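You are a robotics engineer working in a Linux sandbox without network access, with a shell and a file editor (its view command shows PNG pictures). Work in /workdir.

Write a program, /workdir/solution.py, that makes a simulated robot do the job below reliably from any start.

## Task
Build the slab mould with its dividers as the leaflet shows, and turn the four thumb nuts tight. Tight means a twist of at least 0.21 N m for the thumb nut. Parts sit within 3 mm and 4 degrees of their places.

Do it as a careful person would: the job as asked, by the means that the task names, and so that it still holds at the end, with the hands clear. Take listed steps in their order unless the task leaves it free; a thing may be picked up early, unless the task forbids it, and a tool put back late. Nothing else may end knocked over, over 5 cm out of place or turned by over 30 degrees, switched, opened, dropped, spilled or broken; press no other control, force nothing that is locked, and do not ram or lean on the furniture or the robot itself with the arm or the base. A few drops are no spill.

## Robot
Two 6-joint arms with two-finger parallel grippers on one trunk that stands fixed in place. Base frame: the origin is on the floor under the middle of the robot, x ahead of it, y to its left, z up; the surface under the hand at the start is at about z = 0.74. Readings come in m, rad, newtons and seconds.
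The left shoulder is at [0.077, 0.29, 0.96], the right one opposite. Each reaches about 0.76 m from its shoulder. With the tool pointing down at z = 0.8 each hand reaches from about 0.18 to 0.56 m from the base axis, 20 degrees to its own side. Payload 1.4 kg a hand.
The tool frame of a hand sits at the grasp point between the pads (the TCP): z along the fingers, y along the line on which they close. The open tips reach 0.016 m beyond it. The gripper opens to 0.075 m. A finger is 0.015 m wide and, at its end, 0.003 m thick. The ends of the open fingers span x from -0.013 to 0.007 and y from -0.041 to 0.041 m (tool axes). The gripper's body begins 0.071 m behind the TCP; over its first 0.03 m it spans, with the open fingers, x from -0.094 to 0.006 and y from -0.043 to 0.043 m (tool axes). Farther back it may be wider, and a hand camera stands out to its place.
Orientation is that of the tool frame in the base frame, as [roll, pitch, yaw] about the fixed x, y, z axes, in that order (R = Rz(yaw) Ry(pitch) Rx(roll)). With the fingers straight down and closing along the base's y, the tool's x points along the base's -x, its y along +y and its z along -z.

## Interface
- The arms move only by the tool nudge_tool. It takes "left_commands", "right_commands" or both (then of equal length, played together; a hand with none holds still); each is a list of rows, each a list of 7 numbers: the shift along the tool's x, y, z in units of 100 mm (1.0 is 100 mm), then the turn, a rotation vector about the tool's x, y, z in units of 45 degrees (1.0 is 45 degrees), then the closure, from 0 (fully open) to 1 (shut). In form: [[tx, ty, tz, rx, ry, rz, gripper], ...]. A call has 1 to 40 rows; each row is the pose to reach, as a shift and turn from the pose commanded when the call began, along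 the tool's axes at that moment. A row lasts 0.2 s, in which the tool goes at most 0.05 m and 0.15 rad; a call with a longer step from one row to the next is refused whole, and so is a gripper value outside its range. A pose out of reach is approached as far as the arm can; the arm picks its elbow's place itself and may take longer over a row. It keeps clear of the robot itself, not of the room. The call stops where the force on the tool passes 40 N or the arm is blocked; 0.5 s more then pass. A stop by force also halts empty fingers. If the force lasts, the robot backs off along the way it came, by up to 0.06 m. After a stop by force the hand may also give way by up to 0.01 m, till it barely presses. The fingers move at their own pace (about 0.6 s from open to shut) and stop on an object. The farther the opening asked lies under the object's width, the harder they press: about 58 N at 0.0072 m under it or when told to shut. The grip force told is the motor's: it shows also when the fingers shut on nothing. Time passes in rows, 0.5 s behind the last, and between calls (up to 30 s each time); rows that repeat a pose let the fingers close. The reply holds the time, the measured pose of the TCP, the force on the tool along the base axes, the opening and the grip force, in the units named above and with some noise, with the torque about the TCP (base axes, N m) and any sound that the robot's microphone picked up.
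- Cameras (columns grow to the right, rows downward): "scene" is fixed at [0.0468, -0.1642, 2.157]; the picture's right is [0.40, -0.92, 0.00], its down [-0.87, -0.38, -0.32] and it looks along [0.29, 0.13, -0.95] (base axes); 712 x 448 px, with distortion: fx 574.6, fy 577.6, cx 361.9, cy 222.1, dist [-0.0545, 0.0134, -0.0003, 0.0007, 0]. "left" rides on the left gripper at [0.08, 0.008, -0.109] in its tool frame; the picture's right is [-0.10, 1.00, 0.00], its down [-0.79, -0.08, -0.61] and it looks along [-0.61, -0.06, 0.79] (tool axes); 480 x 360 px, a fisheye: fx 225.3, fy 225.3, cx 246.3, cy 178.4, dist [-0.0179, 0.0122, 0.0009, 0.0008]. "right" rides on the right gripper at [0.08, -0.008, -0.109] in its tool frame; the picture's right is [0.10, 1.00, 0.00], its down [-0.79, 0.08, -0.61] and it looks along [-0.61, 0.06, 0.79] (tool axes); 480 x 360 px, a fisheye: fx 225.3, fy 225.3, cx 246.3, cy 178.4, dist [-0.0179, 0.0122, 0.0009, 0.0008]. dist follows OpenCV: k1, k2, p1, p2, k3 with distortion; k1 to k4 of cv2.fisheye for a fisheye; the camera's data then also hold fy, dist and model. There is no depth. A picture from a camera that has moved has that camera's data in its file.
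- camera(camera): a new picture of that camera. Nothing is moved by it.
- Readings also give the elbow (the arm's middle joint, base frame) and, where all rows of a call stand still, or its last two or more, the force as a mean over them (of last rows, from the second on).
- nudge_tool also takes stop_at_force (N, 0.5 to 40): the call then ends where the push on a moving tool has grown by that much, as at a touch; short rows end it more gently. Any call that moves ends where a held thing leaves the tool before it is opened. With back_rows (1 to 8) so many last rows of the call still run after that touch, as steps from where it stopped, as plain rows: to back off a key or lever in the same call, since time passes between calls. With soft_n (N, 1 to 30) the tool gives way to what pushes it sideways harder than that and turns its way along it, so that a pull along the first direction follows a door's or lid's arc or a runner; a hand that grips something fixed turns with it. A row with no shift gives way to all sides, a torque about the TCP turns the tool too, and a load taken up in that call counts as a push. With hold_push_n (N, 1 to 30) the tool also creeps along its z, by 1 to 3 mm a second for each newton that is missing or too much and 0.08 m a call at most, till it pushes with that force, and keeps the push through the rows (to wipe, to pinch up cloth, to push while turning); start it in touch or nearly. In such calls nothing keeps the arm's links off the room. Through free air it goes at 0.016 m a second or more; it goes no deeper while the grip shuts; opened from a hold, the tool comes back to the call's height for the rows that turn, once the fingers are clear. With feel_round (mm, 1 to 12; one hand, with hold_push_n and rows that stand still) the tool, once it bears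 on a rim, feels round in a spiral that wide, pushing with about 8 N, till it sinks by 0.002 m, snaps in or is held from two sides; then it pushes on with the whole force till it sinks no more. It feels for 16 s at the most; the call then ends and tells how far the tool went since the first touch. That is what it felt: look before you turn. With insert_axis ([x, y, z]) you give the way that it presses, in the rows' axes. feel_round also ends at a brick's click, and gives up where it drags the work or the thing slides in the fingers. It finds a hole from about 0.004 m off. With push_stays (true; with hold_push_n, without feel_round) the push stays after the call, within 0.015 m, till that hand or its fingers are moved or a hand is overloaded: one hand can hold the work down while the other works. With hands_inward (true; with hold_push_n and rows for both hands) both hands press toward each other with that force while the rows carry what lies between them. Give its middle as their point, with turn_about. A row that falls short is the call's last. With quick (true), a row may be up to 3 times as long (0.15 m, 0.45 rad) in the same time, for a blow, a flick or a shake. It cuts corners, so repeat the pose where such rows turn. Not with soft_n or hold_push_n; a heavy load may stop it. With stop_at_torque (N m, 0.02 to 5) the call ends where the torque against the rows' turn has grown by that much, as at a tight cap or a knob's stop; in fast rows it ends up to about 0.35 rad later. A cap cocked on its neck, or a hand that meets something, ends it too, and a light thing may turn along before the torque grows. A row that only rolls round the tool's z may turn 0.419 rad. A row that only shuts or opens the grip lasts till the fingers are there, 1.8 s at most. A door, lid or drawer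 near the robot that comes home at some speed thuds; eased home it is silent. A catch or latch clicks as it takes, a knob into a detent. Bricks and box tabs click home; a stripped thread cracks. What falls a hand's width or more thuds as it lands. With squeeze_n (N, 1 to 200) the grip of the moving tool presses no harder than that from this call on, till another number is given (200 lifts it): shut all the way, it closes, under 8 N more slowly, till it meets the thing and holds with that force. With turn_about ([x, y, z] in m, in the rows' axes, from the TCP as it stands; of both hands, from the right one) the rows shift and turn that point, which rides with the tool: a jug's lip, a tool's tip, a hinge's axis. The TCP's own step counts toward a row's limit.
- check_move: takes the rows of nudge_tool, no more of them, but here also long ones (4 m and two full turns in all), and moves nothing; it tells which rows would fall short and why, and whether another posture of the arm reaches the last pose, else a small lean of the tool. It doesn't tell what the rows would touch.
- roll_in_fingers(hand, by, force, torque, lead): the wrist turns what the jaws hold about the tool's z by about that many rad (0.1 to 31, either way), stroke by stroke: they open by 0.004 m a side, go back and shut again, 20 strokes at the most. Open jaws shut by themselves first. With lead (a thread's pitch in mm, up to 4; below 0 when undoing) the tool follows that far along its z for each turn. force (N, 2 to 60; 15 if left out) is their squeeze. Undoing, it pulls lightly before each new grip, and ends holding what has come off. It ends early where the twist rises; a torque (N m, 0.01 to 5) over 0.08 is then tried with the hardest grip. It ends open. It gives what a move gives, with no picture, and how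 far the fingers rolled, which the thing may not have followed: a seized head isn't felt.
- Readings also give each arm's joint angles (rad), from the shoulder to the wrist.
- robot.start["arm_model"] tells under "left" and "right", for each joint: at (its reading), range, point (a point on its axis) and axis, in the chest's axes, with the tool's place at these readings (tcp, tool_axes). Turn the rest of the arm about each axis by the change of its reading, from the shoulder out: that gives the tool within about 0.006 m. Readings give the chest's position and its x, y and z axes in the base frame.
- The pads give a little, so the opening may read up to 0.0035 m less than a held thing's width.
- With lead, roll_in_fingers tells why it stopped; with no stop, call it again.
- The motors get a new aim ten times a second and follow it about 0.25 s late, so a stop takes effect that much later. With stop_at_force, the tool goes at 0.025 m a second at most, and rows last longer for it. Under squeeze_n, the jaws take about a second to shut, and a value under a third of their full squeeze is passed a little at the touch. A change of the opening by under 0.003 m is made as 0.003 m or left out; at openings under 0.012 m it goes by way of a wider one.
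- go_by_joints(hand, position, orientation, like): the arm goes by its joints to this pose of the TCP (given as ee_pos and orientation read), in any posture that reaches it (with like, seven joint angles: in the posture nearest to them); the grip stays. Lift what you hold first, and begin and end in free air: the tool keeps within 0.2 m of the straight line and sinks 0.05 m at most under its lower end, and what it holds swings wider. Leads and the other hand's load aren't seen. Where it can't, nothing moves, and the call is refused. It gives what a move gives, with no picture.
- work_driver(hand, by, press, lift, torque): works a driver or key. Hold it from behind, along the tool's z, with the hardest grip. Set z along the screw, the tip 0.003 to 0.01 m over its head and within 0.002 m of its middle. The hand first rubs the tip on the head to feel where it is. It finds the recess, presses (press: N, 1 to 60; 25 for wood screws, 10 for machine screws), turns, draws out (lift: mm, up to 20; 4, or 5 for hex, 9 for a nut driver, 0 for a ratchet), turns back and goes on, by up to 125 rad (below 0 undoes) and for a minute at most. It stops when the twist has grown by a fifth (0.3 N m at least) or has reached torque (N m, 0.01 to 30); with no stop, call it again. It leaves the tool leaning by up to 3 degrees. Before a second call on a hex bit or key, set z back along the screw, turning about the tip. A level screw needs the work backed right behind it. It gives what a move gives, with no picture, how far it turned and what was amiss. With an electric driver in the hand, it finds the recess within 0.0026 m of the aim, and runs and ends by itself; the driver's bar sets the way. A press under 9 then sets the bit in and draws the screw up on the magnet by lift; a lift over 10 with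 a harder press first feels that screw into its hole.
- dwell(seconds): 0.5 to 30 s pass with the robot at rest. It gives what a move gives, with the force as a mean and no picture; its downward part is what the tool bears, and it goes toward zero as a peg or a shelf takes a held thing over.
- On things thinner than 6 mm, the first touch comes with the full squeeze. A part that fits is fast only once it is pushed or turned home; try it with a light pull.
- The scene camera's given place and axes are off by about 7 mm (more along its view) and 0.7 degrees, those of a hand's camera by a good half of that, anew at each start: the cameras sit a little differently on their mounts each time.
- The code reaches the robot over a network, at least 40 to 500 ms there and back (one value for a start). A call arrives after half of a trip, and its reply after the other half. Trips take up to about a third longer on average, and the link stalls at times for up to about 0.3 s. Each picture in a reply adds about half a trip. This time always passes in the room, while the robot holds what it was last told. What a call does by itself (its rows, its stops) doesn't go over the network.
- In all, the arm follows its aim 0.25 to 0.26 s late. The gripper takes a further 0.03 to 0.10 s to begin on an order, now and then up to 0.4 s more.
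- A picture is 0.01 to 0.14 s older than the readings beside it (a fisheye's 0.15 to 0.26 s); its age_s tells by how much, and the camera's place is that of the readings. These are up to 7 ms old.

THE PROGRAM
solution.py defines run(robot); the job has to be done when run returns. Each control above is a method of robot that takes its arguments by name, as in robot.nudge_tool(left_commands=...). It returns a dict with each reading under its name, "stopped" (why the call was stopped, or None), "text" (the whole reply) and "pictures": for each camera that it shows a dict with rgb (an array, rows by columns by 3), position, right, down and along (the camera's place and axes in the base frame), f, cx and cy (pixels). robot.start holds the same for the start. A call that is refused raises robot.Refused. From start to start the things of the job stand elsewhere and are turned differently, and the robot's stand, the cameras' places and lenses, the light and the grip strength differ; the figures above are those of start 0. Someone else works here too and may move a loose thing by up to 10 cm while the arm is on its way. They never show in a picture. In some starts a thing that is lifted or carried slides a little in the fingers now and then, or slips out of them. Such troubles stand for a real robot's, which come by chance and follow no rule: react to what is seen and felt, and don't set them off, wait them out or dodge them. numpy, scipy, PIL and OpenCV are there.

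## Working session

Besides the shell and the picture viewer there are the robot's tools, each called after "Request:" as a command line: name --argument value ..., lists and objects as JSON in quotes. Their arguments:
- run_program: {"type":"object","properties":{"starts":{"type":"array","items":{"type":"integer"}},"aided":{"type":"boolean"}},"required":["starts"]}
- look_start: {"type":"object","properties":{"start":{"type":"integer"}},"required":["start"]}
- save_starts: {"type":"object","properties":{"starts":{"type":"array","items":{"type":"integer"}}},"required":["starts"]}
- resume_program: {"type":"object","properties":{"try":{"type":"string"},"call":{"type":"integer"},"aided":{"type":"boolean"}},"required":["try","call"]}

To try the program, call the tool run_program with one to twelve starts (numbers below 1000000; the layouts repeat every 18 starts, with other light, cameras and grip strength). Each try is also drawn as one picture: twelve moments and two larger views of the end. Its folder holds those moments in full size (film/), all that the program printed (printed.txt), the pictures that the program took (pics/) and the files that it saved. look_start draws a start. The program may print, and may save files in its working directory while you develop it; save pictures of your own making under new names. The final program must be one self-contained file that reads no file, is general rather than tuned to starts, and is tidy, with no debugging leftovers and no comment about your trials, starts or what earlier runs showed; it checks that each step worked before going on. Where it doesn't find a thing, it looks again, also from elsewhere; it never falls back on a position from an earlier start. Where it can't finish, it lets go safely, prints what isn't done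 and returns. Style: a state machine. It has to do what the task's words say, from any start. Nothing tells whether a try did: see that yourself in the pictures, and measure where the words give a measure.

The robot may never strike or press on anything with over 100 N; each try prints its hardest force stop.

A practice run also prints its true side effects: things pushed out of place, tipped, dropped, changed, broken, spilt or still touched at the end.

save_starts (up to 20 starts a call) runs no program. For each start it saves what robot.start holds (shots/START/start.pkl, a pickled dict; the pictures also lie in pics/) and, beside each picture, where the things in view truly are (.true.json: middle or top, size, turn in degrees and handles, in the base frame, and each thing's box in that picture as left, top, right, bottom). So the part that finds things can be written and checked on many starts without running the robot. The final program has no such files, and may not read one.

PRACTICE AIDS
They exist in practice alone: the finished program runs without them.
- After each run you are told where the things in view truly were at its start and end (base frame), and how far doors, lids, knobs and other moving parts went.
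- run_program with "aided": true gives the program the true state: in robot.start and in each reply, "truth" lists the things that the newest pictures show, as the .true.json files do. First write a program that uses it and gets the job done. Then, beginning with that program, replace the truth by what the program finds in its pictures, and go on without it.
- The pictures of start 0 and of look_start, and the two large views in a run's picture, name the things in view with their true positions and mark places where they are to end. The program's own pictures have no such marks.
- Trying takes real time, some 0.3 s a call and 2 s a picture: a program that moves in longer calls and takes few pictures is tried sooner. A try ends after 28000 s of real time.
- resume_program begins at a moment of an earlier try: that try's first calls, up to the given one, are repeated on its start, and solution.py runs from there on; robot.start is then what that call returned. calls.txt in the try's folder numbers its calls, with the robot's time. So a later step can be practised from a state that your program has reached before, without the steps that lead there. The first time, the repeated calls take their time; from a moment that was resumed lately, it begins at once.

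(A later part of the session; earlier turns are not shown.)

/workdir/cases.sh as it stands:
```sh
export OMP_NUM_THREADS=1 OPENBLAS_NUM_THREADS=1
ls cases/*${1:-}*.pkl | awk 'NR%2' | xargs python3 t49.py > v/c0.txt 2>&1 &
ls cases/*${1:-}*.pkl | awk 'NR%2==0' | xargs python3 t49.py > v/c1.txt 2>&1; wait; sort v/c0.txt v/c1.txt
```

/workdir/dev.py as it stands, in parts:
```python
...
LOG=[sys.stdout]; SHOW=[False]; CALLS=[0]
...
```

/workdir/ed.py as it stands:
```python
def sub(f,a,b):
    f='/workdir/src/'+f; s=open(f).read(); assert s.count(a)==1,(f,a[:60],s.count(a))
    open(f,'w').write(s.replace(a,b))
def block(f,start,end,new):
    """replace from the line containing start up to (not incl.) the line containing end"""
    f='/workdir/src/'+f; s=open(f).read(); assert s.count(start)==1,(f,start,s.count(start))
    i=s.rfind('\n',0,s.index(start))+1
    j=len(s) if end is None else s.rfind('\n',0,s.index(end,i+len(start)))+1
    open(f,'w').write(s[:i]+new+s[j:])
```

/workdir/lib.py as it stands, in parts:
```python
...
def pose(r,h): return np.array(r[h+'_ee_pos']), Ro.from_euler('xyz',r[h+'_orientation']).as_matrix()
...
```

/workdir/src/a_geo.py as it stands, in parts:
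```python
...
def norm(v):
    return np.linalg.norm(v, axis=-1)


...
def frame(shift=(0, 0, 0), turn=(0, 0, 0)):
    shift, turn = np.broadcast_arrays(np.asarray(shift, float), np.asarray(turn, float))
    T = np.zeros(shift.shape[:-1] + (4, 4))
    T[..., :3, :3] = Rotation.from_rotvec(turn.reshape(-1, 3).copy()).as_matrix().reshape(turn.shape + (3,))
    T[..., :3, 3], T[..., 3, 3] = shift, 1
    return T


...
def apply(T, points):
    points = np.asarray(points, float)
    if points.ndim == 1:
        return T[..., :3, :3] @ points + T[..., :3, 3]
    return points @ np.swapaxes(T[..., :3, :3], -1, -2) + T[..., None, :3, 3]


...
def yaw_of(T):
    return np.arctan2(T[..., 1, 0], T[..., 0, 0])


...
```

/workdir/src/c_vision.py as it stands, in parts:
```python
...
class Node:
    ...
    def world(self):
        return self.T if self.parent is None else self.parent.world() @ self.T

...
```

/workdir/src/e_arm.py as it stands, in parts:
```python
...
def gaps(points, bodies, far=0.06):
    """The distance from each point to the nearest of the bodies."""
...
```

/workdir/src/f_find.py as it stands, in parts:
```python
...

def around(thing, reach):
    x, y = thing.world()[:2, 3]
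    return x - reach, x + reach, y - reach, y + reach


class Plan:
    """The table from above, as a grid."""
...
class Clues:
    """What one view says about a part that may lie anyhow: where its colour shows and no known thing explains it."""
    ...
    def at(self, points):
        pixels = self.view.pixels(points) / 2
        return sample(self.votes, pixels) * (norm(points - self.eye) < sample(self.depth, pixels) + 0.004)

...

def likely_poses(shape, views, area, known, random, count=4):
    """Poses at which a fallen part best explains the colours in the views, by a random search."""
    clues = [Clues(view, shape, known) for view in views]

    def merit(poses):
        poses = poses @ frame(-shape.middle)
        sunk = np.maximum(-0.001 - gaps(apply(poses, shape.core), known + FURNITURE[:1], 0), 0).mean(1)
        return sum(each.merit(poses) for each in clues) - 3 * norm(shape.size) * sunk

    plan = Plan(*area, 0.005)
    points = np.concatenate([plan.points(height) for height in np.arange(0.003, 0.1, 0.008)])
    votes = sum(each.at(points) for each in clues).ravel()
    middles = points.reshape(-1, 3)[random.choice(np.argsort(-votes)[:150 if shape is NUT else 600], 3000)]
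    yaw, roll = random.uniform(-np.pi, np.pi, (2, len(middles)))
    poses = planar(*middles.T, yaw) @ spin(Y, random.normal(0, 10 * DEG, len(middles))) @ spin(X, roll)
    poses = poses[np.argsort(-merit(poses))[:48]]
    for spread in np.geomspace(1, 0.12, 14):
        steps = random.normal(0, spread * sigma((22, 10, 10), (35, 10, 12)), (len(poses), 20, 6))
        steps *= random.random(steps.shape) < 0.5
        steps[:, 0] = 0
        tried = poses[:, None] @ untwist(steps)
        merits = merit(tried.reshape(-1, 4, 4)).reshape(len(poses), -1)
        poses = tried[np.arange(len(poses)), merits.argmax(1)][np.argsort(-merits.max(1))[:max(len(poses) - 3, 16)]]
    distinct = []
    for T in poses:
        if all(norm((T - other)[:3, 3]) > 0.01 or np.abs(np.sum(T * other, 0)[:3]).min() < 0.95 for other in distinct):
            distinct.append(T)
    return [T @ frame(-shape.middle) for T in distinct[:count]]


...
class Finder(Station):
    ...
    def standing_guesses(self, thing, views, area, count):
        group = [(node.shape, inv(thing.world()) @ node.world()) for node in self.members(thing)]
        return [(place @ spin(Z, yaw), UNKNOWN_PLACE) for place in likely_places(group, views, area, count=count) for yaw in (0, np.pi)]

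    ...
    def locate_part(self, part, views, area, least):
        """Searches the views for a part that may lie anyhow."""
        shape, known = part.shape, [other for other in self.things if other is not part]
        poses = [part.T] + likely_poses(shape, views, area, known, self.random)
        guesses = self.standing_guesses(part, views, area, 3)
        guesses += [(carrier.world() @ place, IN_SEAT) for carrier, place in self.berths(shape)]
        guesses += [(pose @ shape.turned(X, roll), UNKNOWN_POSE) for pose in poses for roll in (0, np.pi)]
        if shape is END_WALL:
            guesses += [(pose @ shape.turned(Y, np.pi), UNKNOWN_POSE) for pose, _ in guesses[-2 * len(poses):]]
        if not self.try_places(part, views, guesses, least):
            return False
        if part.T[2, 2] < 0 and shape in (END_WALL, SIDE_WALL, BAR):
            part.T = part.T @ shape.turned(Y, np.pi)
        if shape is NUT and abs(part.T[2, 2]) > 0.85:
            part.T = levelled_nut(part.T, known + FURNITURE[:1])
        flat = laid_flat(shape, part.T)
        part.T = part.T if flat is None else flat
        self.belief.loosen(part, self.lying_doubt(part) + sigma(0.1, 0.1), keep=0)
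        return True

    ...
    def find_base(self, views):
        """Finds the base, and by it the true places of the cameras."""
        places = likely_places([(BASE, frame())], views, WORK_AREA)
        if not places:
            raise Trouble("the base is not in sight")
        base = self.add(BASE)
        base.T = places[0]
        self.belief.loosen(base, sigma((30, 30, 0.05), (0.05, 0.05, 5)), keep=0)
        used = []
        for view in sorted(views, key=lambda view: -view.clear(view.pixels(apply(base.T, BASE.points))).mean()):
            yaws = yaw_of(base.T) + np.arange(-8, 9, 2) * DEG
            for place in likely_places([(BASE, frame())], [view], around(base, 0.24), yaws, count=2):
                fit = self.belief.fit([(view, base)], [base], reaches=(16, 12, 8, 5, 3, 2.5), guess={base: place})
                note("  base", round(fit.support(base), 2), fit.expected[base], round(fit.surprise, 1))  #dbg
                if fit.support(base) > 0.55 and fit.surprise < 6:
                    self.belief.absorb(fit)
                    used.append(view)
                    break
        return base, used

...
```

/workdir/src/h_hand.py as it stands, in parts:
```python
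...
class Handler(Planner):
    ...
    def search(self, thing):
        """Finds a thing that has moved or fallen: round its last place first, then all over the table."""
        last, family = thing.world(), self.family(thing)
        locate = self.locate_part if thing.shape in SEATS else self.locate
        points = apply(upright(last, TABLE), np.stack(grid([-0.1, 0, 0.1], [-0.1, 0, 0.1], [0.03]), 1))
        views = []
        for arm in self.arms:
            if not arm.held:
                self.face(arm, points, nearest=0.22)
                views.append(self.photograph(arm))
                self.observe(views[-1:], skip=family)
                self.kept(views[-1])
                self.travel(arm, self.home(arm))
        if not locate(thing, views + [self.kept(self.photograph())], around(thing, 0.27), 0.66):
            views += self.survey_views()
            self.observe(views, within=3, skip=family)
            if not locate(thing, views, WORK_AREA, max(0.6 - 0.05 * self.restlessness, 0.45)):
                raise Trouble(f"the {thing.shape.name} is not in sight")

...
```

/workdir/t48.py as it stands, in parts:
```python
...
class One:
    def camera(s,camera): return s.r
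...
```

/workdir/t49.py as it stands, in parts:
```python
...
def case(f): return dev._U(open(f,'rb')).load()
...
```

View /workdir/v/a.png

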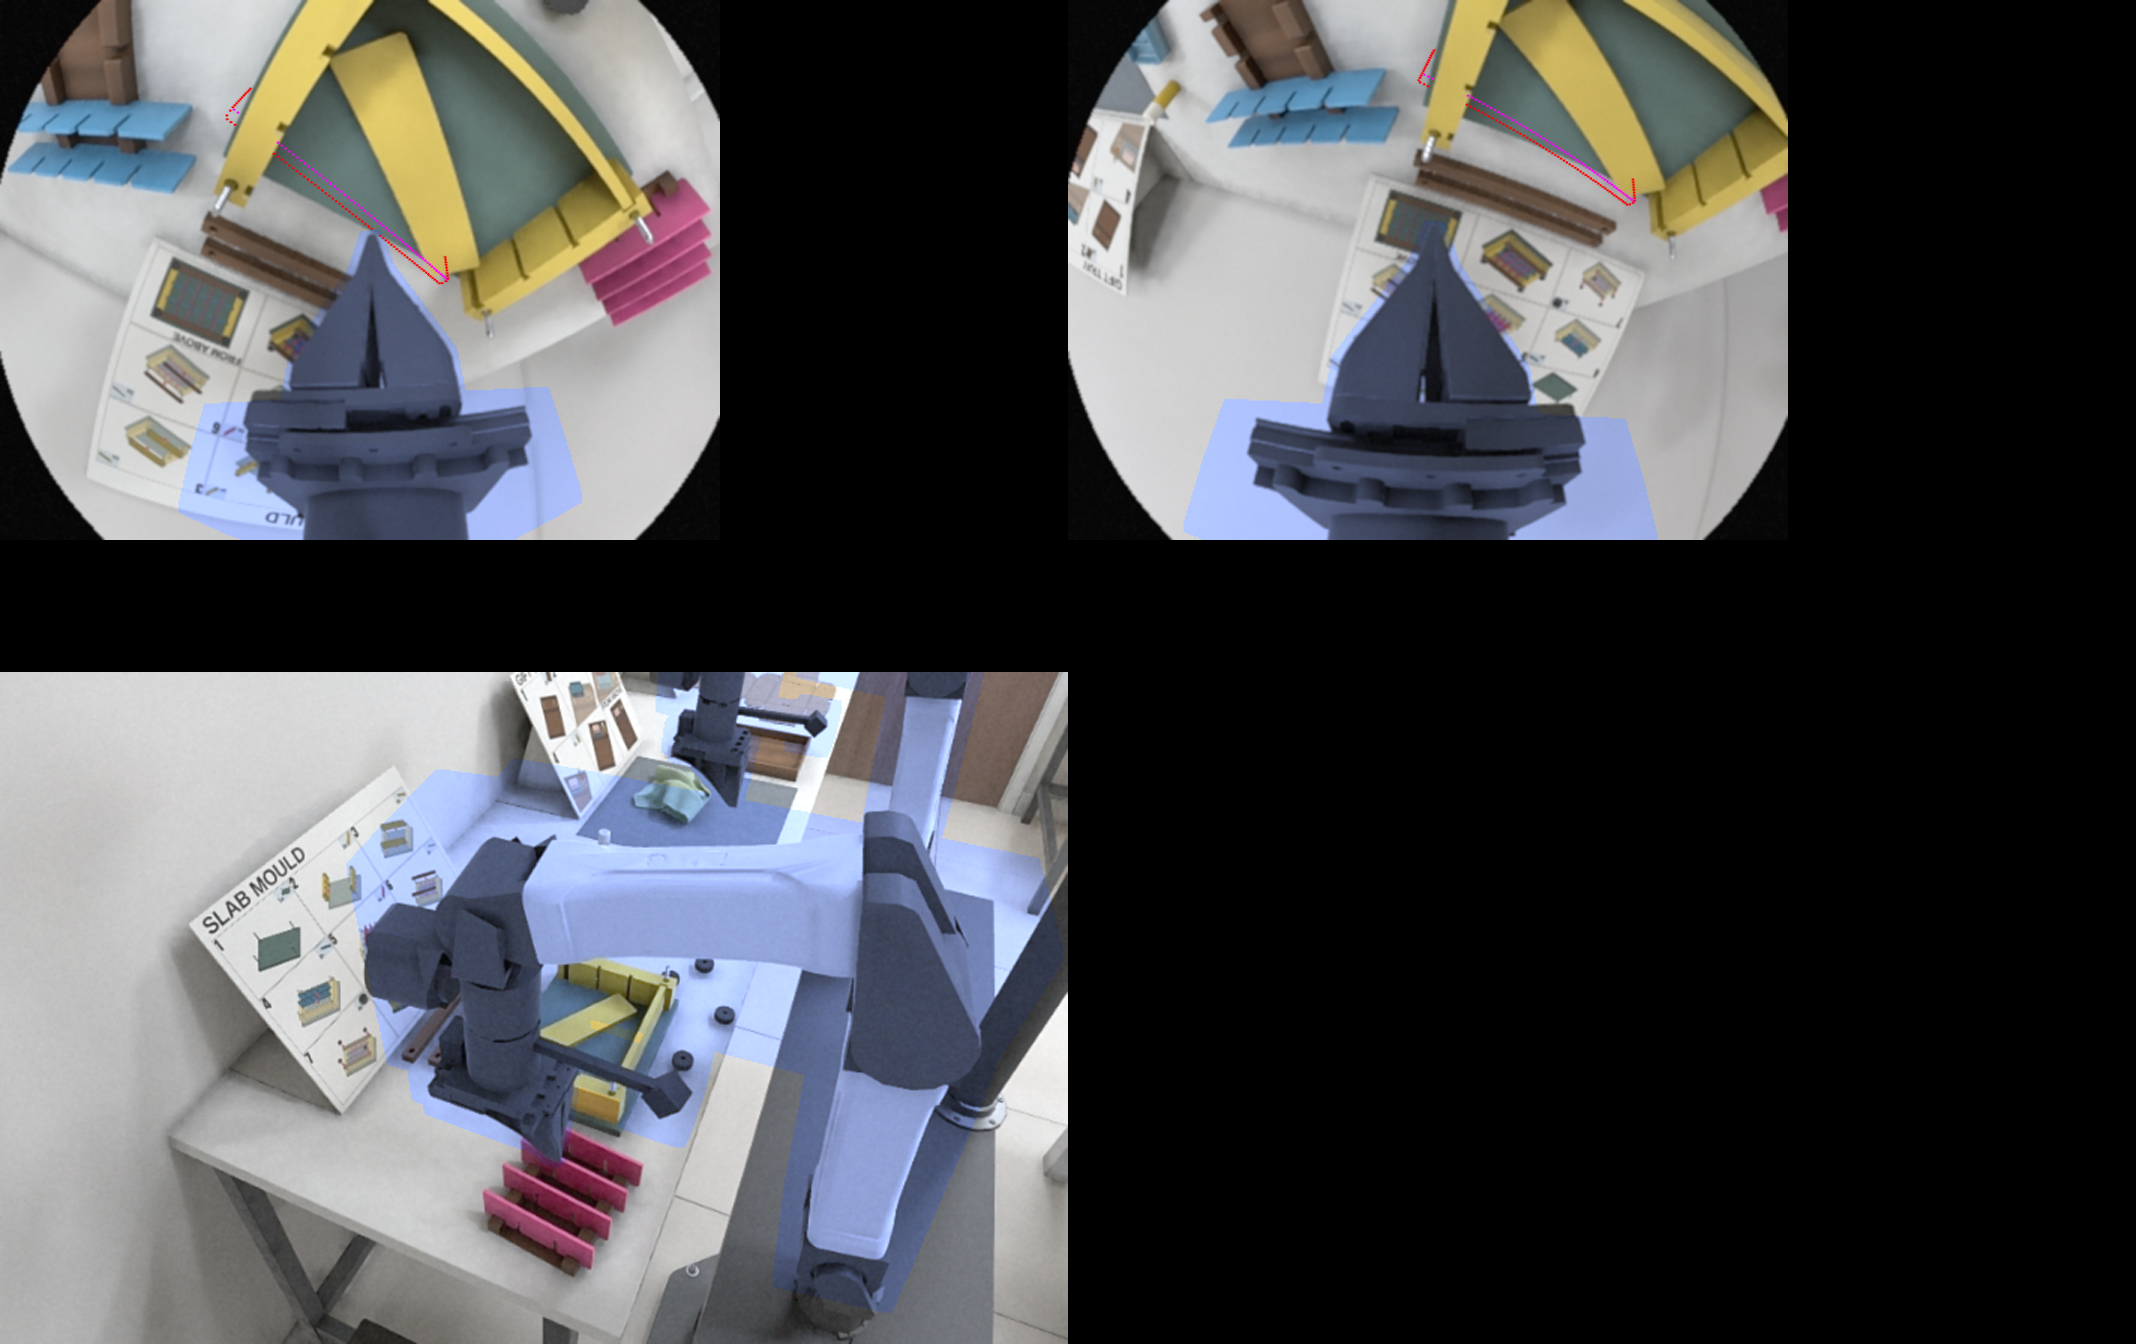

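```bash
cd /workdir; export OMP_NUM_THREADS=1 OPENBLAS_NUM_THREADS=1; cat > t53.py <<'E'
from t49 import *
for f in sys.argv[1:]:
    job,views,thing,tt=case(f); known=[o for o in job.things if o is not thing]; LOG[0]=io.StringIO()
    print(f,[v.camera.world()[:3,3].round(2) for v in views], 'base',job.base.T[:3,3].round(3),tt[:1] and tt[0]['centre'])
    for T in likely_poses(thing.shape,views,around(thing,0.27),known,job.random):
        thing.T=T; g=gaps(apply(T,thing.shape.core),known)
        print('  ',apply(T,thing.shape.middle).round(3),round(yaw_of(T)/DEG),T[2,:3].round(2),round(np.mean(g<-MM),2),round(g.min()/MM,1))
E
python3 t53.py cases/028_start144_{194,217,240,263}.pkl cases/028_start151_{625,648,671,694,717}.pkl; sed -n 60,100p src/b_shapes.py
```

```text
cases/028_start144_194.pkl [array([ 0.34, -0.11,  0.96]), array([ 0.3 , -0.11,  0.97]), array([0.18, 0.66, 1.5 ])] base [ 0.411 -0.007  0.74 ] [0.438, -0.004, 0.76]
   [ 0.437 -0.01   0.756] 58 [ 0.04 -0.97 -0.23] 0.42 -7.8
cases/028_start144_217.pkl [array([ 0.28, -0.12,  0.91]), array([ 0.32, -0.14,  0.93]), array([0.18, 0.66, 1.5 ])] base [ 0.411 -0.007  0.74 ] [0.438, -0.004, 0.76]
   [ 0.434 -0.007  0.756] 58 [ 0.04 -0.98 -0.19] 0.39 -7.6
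   [ 0.425 -0.02   0.758] -123 [-0.09 -0.98  0.16] 0.33 -7.8
cases/028_start144_240.pkl [array([ 0.28, -0.13,  0.87]), array([ 0.31, -0.15,  0.96]), array([0.18, 0.66, 1.5 ])] base [ 0.411 -0.007  0.74 ] [0.438, -0.004, 0.76]
   [ 0.442 -0.     0.754] -126 [-0.    0.97 -0.23] 0.5 -6.0
   [ 0.432 -0.011  0.756] 59 [ 0.03 -0.94 -0.33] 0.4 -7.9
cases/028_start144_263.pkl [array([ 0.32, -0.15,  0.91]), array([ 0.3 , -0.12,  0.9 ]), array([0.18, 0.66, 1.5 ])] base [ 0.411 -0.007  0.74 ] [0.438, -0.004, 0.76]
   [ 0.438 -0.006  0.754] 55 [ 0.04 -0.99 -0.11] 0.58 -7.2
   [ 0.426 -0.022  0.761] -122 [-0.07 -0.95  0.3 ] 0.18 -7.1
cases/028_start151_625.pkl [array([0.41, 0.04, 0.95]), array([ 0.35, -0.28,  0.99]), array([0.26, 0.7 , 1.52])] base [0.414 0.021 0.74 ] [0.486, -0.184, 0.754]
   [ 0.73  -0.083  0.775] -10 [ 0.3   0.02 -0.95] 0.0 60.0
   [ 0.728 -0.071  0.797] 171 [-0.37 -0.03 -0.93] 0.0 60.0
   [ 0.728 -0.076  0.796] -165 [-0.73  0.18  0.66] 0.0 60.0
   [ 0.726 -0.076  0.796] 94 [-0.11 -0.74  0.67] 0.0 60.0
cases/028_start151_648.pkl [array([0.38, 0.03, 0.94]), array([ 0.31, -0.26,  0.98]), array([0.26, 0.7 , 1.52])] base [0.414 0.021 0.74 ] []
   [ 0.732 -0.088  0.776] -104 [-0.2 -0.4 -0.9] 0.0 60.0
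   [ 0.218 -0.174  0.847] -62 [-0.23  0.69 -0.69] 0.0 60.0
   [ 0.209 -0.174  0.857] 116 [ 0.27 -0.73 -0.62] 0.0 60.0
   [ 0.211 -0.181  0.844] 118 [ 0.22 -0.72 -0.66] 0.0 60.0
cases/028_start151_671.pkl [array([ 0.35, -0.01,  0.92]), array([ 0.38, -0.27,  0.98]), array([0.26, 0.7 , 1.52])] base [0.414 0.022 0.74 ] []
   [ 0.683 -0.076  0.779] 103 [-0.05 -0.23 -0.97] 0.0 60.0
   [ 0.685 -0.077  0.781] -172 [ 0.04 -0.01  1.  ] 0.0 60.0
   [ 0.684 -0.079  0.778] -28 [-0.19  0.15 -0.97] 0.0 60.0
   [ 0.684 -0.073  0.784] 88 [-0.02  0.95 -0.31] 0.0 60.0
cases/028_start151_694.pkl [array([ 0.35, -0.02,  0.92]), array([ 0.41, -0.36,  0.89]), array([0.26, 0.7 , 1.52])] base [0.414 0.022 0.74 ] []
   [ 0.731 -0.081  0.776] -66 [ 0.3  -0.61 -0.73] 0.0 60.0
   [ 0.729 -0.072  0.793] -90 [ 0.11 -0.77 -0.63] 0.0 60.0
   [ 0.725 -0.073  0.793] -71 [0.21 0.73 0.66] 0.0 60.0
   [ 0.73  -0.069  0.79 ] 38 [ 0.57 -0.35  0.74] 0.0 60.0
cases/028_start151_717.pkl [array([0.38, 0.02, 0.95]), array([ 0.36, -0.33,  0.92]), array([0.26, 0.7 , 1.52])] base [0.414 0.022 0.74 ] [0.486, -0.184, 0.754]
   [ 0.729 -0.085  0.778] 102 [-0.09  0.66 -0.75] 0.0 60.0
   [ 0.727 -0.077  0.794] 95 [-0.04  0.73 -0.68] 0.0 60.0
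   [ 0.726 -0.074  0.778] -94 [ 0.   -1.   -0.01] 0.0 60.0
   [ 0.735 -0.08   0.776] -148 [-0.61 -0.36 -0.7 ] 0.0 60.0
        self.prism([(-x, -y), (x, -y), (x, y), (-x, y)], X, Y, Z, z0, z1)
        self.box(-x, x, -y, y, z0, z1)
        return self

    def filling(self, step):
        """Points that fill the box round the thing."""
        return np.stack(grid(*(np.linspace(a, b, int((b - a) / step) + 2) for a, b in zip(self.low, self.high))), 1)

    def turned(self, axis, angle):
        """A turn about the thing's middle."""
        return frame(self.middle) @ spin(axis, angle) @ frame(-self.middle)

    def core(self):
        """Points spread through the thing's material."""
        counts = np.ceil(self.size / max(norm(self.size) / 18, 0.005))
        points = self.low + self.size * np.stack(grid(*((np.arange(n) + 0.5) / n for n in counts)), 1)
        return points[box_gap(points[:, None], self.boxes[:, 0], self.boxes[:, 1]).min(1) < 0]

    def skin(self):
        """Patches that cover the box round the thing: their middles, and their normals times their areas."""
        counts, patches = np.ceil(self.size / max(norm(self.size) / 13, 0.008)), []
        for axis, sign in itertools.product(np.eye(3), (-1, 1)):
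            shares = np.stack(grid(*([(sign + 1) / 2] if on else (np.arange(n) + 0.5) / n for n, on in zip(counts, axis))), 1)
            area = self.size.prod() / (self.size @ axis) / len(shares)
            patches += [(point, sign * area * axis) for point in self.low + self.size * shares]
        return np.swapaxes(patches, 0, 1)


def make_base():
    shape = Shape("base", "green", [(-128, 128, -92, 92, 0, PLATE)]).block(131, 95, 2, 14.4)
    for x, y in STUDS:
        shape.box(x - 3, x + 3, y - 3, y + 3, PLATE, STUD_TOP)
    return shape


def make_end_wall():
    half, face, back = 88, 11.5, 6.7
    shape = Shape("end wall", "yellow", [(-half, half, -face, back, 0, HEIGHT)])
    grooves = ((74, 4.3), (24, 2.3), (-24, 2.3), (-74, 4.3))
```

```bash
cd /workdir; export OMP_NUM_THREADS=1 OPENBLAS_NUM_THREADS=1; V=1 python3 t49.py cases/028_start151_625.pkl | cut -c1-120
```

```text
[0]   candidate thumb nut [ 0.494 -0.178] 0 0.64
[0]   candidate thumb nut [ 0.392 -0.152] 0 0.63
[0]   candidate thumb nut [ 0.18  -0.098] 0 0.53
[0]   locate thumb nut [ 0.495 -0.175  0.74 ] [-0. -0.  1.] 0.65 34
[0]   locate thumb nut [ 0.495 -0.175  0.74 ] [0. 0. 1.] 0.65 34
[0]   locate thumb nut [ 0.182 -0.101  0.74 ] [0. 0. 1.] 0.21 9
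[0]   locate thumb nut [ 0.182 -0.101  0.74 ] [-0. -0.  1.] 0.21 9
[0]   locate thumb nut [ 0.483 -0.094  0.813] [-0.  0.  1.] 0.02 1
[0]   locate thumb nut [0.494 0.129 0.813] [-0. -0.  1.] 0.0 0
[0]   locate thumb nut [0.346 0.137 0.813] [-0. -0.  1.] 0.0 0
[0]   locate thumb nut [ 0.438 -0.171  0.74 ] [-0. -0.  1.] 0.0 0
[0]   locate thumb nut [ 0.436 -0.172  0.756] [-0.  0. -1.] 0.03 1
[0]   locate thumb nut [ 0.721 -0.084  0.775] [ 0.3  0.  -1. ] 0.33 22
[0]   locate thumb nut [ 0.732 -0.095  0.765] [0.3 0.  1. ] 0.32 34
[0]   locate thumb nut [ 0.727 -0.068  0.804] [-0.4 -0.  -0.9] 0.11 9
[0]   locate thumb nut [ 0.726 -0.07   0.801] [-0.4  0.   0.9] 0.24 24
[0]   locate thumb nut [ 0.734 -0.077  0.8  ] [-0.7  0.2  0.7] 0.2 23
[0]   locate thumb nut [ 0.722 -0.077  0.802] [-0.7 -0.2 -0.7] 0.2 15
[0]   locate thumb nut [ 0.733 -0.078  0.793] [-0.1 -0.7  0.7] 0.2 24
[0]   locate thumb nut [ 0.721 -0.078  0.803] [-0.1  0.7 -0.7] 0.21 16

028_start151_625 thumb nut False 1s sup 0.00/55  
```

View /workdir/v/a.png

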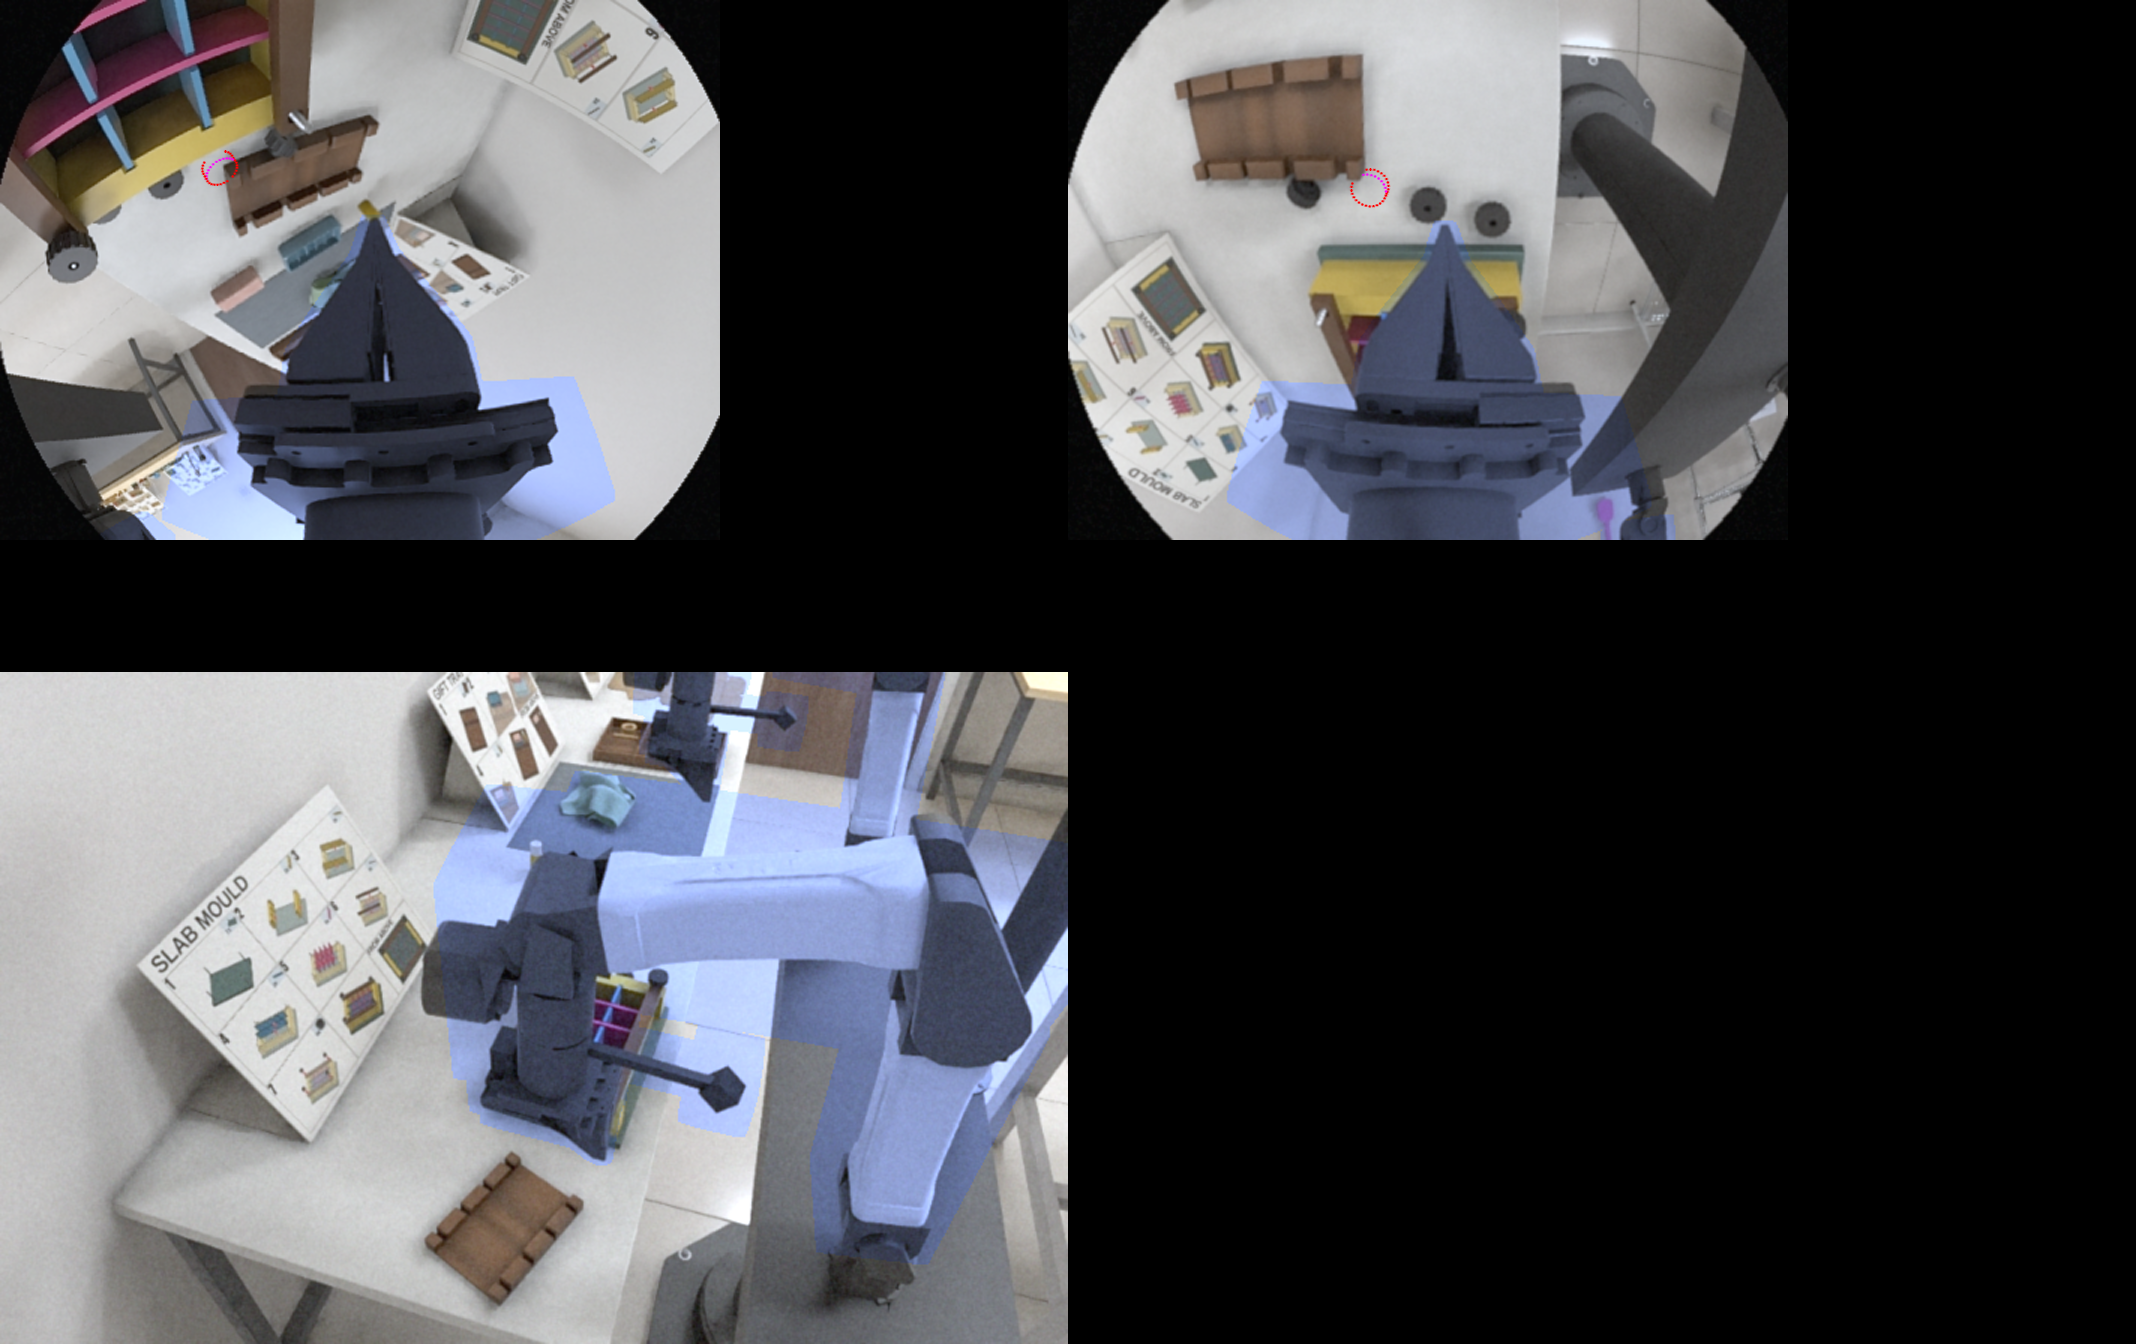

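```bash
cd /workdir; export OMP_NUM_THREADS=1 OPENBLAS_NUM_THREADS=1; time bash cases.sh > v/cases_before.txt; grep -c . v/cases_before.txt; grep -E "False|BAD" v/cases_before.txt | cut -c1-170
python3 - <<'E'
from ed import *
sub('f_find.py','''def around(thing, reach):
    x, y = thing.world()[:2, 3]
''','''def around(pose, reach):
    x, y = pose[:2, 3]
''')
sub('f_find.py','around(base, 0.24)','around(base.T, 0.24)')
sub('h_hand.py','around(thing, 0.27)','around(last, 0.27)')
block('f_find.py','def likely_poses(','''    yaw, roll = random.uniform(-np.pi, np.pi, (2, len(middles)))''','''def likely_poses(clues, area, solids, random, count):
    """Poses at which a fallen part best explains the clues, by a random search."""
    def merit(poses):
        poses = poses @ frame(-shape.middle)
        sunk = np.maximum(-0.001 - gaps(apply(poses, shape.core), solids, 0), 0).mean(1)
        return sum(each.merit(poses) for each in clues) - 10 * norm(shape.size) * sunk

    shape, plan = clues[0].shape, Plan(*area, 0.005)
    points = np.concatenate([plan.points(height) for height in np.arange(0.003, 0.1, 0.008)])
    votes = (sum(each.at(points) for each in clues) * (gaps(points, solids) > -0.003)).ravel()
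    middles = points.reshape(-1, 3)[random.choice(np.argsort(-votes)[:150 if shape is NUT else 600], 3000)]
''')
sub('f_find.py','''        poses = [part.T] + likely_poses(shape, views, area, known, self.random)
        guesses = self.standing_guesses(part, views, area, 3)
''','''        clues, guesses = [Clues(view, shape, known) for view in views], self.standing_guesses(part, views, area, 3)
        poses = [part.T] + likely_poses(clues, area, known + self.obstacles, self.random, 4)
        for place, _ in guesses[::2] if shape is NUT else ():
            poses += likely_poses(clues, around(place, 0.025), known + self.obstacles, self.random, 3)
''')
E
sed -n '/^def likely_poses/,/^def laid_flat/p' src/f_find.py; sed -i 's/around(thing,0.27)/around(thing.world(),0.27)/' t49.py; time bash cases.sh > v/cases_after.txt;  grep -E "False|BAD" v/cases_after.txt | cut -c1-170
```

```text
93
017_start2_745 side wall False 2s sup 0.60/238  base
018_start26_31 thumb nut True 2s sup 0.91/88 BAD err [-27. 233.   0.] yaw 0 tilt 0 (true z 0.748 tilt 0) 
023_start116_26 thumb nut True 2s sup 1.00/83 BAD err [ 16. 147.   0.] yaw 0 tilt 0 (true z 0.748 tilt 0) 
028_start144_194 side wall False 2s sup 0.05/166  
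028_start144_217 side wall False 2s sup 0.01/176  
028_start144_240 side wall False 2s sup 0.03/173  
028_start147_591 thumb nut False 1s sup 0.42/9  
028_start147_614 thumb nut False 2s sup 0.47/19  
028_start147_637 thumb nut False 2s sup 0.00/14  
028_start147_660 thumb nut False 2s sup 0.22/18  
028_start147_683 thumb nut False 1s sup 0.25/12  
028_start147_80 end wall True 4s sup 0.94/421 BAD err [0. 6. 1.] yaw 0 tilt -180 (true z 0.762 tilt 180) 
028_start151_625 thumb nut False 2s sup 0.00/55  
028_start151_648 thumb nut False 2s sup 0.00/59  
028_start151_671 thumb nut False 2s sup 0.00/55  
028_start151_694 thumb nut False 2s sup 0.00/51  
028_start151_717 thumb nut False 2s sup 0.02/54  
028_start151_748 thumb nut False 2s sup 0.21/48  
def likely_poses(clues, area, solids, random, count):
    """Poses at which a fallen part best explains the clues, by a random search."""
    def merit(poses):
        poses = poses @ frame(-shape.middle)
        sunk = np.maximum(-0.001 - gaps(apply(poses, shape.core), solids, 0), 0).mean(1)
        return sum(each.merit(poses) for each in clues) - 10 * norm(shape.size) * sunk

    shape, plan = clues[0].shape, Plan(*area, 0.005)
    points = np.concatenate([plan.points(height) for height in np.arange(0.003, 0.1, 0.008)])
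    votes = (sum(each.at(points) for each in clues) * (gaps(points, solids) > -0.003)).ravel()
    middles = points.reshape(-1, 3)[random.choice(np.argsort(-votes)[:150 if shape is NUT else 600], 3000)]
    yaw, roll = random.uniform(-np.pi, np.pi, (2, len(middles)))
    poses = planar(*middles.T, yaw) @ spin(Y, random.normal(0, 10 * DEG, len(middles))) @ spin(X, roll)
    poses = poses[np.argsort(-merit(poses))[:48]]
    for spread in np.geomspace(1, 0.12, 14):
        steps = random.normal(0, spread * sigma((22, 10, 10), (35, 10, 12)), (len(poses), 20, 6))
        steps *= random.random(steps.shape) < 0.5
        steps[:, 0] = 0
        tried = poses[:, None] @ untwist(steps)
        merits = merit(tried.reshape(-1, 4, 4)).reshape(len(poses), -1)
        poses = tried[np.arange(len(poses)), merits.argmax(1)][np.argsort(-merits.max(1))[:max(len(poses) - 3, 16)]]
    distinct = []
    for T in poses:
        if all(norm((T - other)[:3, 3]) > 0.01 or np.abs(np.sum(T * other, 0)[:3]).min() < 0.95 for other in distinct):
            distinct.append(T)
    return [T @ frame(-shape.middle) for T in distinct[:count]]


def laid_flat(shape, T):
017_start2_745 side wall False 3s sup 0.60/238  base
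018_start26_31 thumb nut True 5s sup 0.91/88 BAD err [-27. 233.   0.] yaw 0 tilt 0 (true z 0.748 tilt 0) 
023_start116_26 thumb nut True 5s sup 1.00/83 BAD err [ 16. 147.   0.] yaw 0 tilt 0 (true z 0.748 tilt 0) 
028_start144_194 side wall False 2s sup 0.05/166  
028_start144_217 side wall False 2s sup 0.01/176  
028_start144_240 side wall False 2s sup 0.03/173  
028_start147_591 thumb nut False 6s sup 0.42/9  
028_start147_614 thumb nut False 5s sup 0.47/19  
028_start147_637 thumb nut False 6s sup 0.00/14  
028_start147_683 thumb nut False 5s sup 0.25/12  
028_start147_80 end wall True 5s sup 0.94/421 BAD err [0. 6. 1.] yaw 0 tilt -180 (true z 0.762 tilt 180) 
028_start151_625 thumb nut True 5s sup 0.76/46 BAD err [10.  8. -2.] yaw 0 tilt -30 (true z 0.754 tilt 90) 
028_start151_648 thumb nut False 5s sup 0.00/59  
028_start151_671 thumb nut False 5s sup 0.00/55  
028_start151_717 thumb nut True 5s sup 0.51/51 BAD err [ 9.  9. -6.] yaw 0 tilt -90 (true z 0.754 tilt 90) 
028_start151_748 thumb nut True 6s sup 0.69/36 BAD err [11.  6. -1.] yaw 0 tilt -17 (true z 0.754 tilt 90) 
real	1m50.005s
user	3m23.731s
sys	0m4.394s

real	2m51.144s
user	5m27.319s
sys	0m4.391s
```

```bash
cd /workdir; export OMP_NUM_THREADS=1 OPENBLAS_NUM_THREADS=1; grep "028_start1\(47\|51\).*nut" v/cases_after.txt | cut -c1-150; cat > t53.py <<'E'
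from t49 import *
for f in sys.argv[1:]:
    job,views,thing,tt=case(f); known=[o for o in job.things if o is not thing]; LOG[0]=io.StringIO()
    print(f,[v.camera.world()[:3,3].round(2) for v in views], 'base',job.base.T[:3,3].round(3),tt[:1] and tt[0]['centre'])
    clues=[Clues(v,thing.shape,known) for v in views]
    for T in likely_poses(clues,around(thing.world(),0.27),known+job.obstacles,job.random,4):
        thing.T=T; g=gaps(apply(T,thing.shape.core),known)
        print('  ',apply(T,thing.shape.middle).round(3),round(yaw_of(T)/DEG),T[2,:3].round(2),round(np.mean(g<-MM),2),round(g.min()/MM,1),[round(float(c.merit(T[None])[0])*1e3,1) for c in clues])
E
python3 t53.py cases/028_start144_{194,217,240,263}.pkl; grep -n "def box_gap" -A6 src/*.py
```

```text
028_start147_591 thumb nut False 6s sup 0.42/9  
028_start147_614 thumb nut False 5s sup 0.47/19  
028_start147_637 thumb nut False 6s sup 0.00/14  
028_start147_660 thumb nut True 6s sup 0.67/36  
028_start147_683 thumb nut False 5s sup 0.25/12  
028_start151_309 thumb nut True 5s sup 0.92/64 ok  err [5. 5. 0.] yaw 0 tilt 0 (true z 0.748 tilt 0) 
028_start151_514 thumb nut True 5s sup 0.98/43 ok  err [7. 5. 0.] yaw 0 tilt 0 (true z 0.748 tilt 0) 
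028_start151_625 thumb nut True 5s sup 0.76/46 BAD err [10.  8. -2.] yaw 0 tilt -30 (true z 0.754 tilt 90) 
028_start151_648 thumb nut False 5s sup 0.00/59  
028_start151_671 thumb nut False 5s sup 0.00/55  
028_start151_694 thumb nut True 6s sup 0.72/32  
028_start151_717 thumb nut True 5s sup 0.51/51 BAD err [ 9.  9. -6.] yaw 0 tilt -90 (true z 0.754 tilt 90) 
028_start151_748 thumb nut True 6s sup 0.69/36 BAD err [11.  6. -1.] yaw 0 tilt -17 (true z 0.754 tilt 90) 
cases/028_start144_194.pkl [array([ 0.34, -0.11,  0.96]), array([ 0.3 , -0.11,  0.97]), array([0.18, 0.66, 1.5 ])] base [ 0.411 -0.007  0.74 ] [0.438, -0.004, 0.76]
   [ 0.437 -0.011  0.757] -121 [-0.05  0.98 -0.2 ] 0.36 -8.0 [9.4, 8.9, 0.4]
cases/028_start144_217.pkl [array([ 0.28, -0.12,  0.91]), array([ 0.32, -0.14,  0.93]), array([0.18, 0.66, 1.5 ])] base [ 0.411 -0.007  0.74 ] [0.438, -0.004, 0.76]
   [ 0.433 -0.008  0.756] 57 [ 0.03 -0.97 -0.23] 0.46 -7.5 [7.2, 7.9, 0.5]
   [ 0.441 -0.     0.753] -125 [-0.02  0.99 -0.11] 0.86 -7.1 [7.1, 7.8, 0.6]
   [ 0.425 -0.02   0.759] -122 [-0.1  -0.98  0.16] 0.29 -7.7 [6.9, 7.7, 0.5]
cases/028_start144_240.pkl [array([ 0.28, -0.13,  0.87]), array([ 0.31, -0.15,  0.96]), array([0.18, 0.66, 1.5 ])] base [ 0.411 -0.007  0.74 ] [0.438, -0.004, 0.76]
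   [0.44  0.    0.753] -125 [-0.   -0.98  0.18] 0.75 -6.0 [5.7, 8.0, 0.5]
   [ 0.439 -0.012  0.757] 61 [0.02 0.95 0.32] 0.4 -7.0 [5.9, 7.8, 0.3]
cases/028_start144_263.pkl [array([ 0.32, -0.15,  0.91]), array([ 0.3 , -0.12,  0.9 ]), array([0.18, 0.66, 1.5 ])] base [ 0.411 -0.007  0.74 ] [0.438, -0.004, 0.76]
   [ 0.437 -0.004  0.754] 54 [ 0.03 -0.99 -0.16] 0.62 -7.7 [7.1, 7.5, 0.4]
   [ 0.429 -0.023  0.759] -121 [-0.08 -0.97  0.22] 0.28 -7.9 [6.8, 7.3, 0.4]
   [ 0.417 -0.034  0.762] -120 [-0.14  0.95 -0.28] 0.28 -7.7 [6.5, 7.3, 0.5]
   [ 0.432 -0.011  0.763] 55 [-0.   -0.98 -0.2 ] 0.0 3.4 [6.8, 7.2, 0.3]
src/b_shapes.py:14:def box_gap(points, low, high):
src/b_shapes.py-15-    outside = np.maximum(low - points, points - high)
src/b_shapes.py-16-    return norm(np.maximum(outside, 0)) + np.minimum(outside.max(-1), 0)
src/b_shapes.py-17-
src/b_shapes.py-18-
src/b_shapes.py-19-class Shape:
src/b_shapes.py-20-    """Points along a thing's edges with the normals of the faces that meet there, and boxes that fill it."""
```

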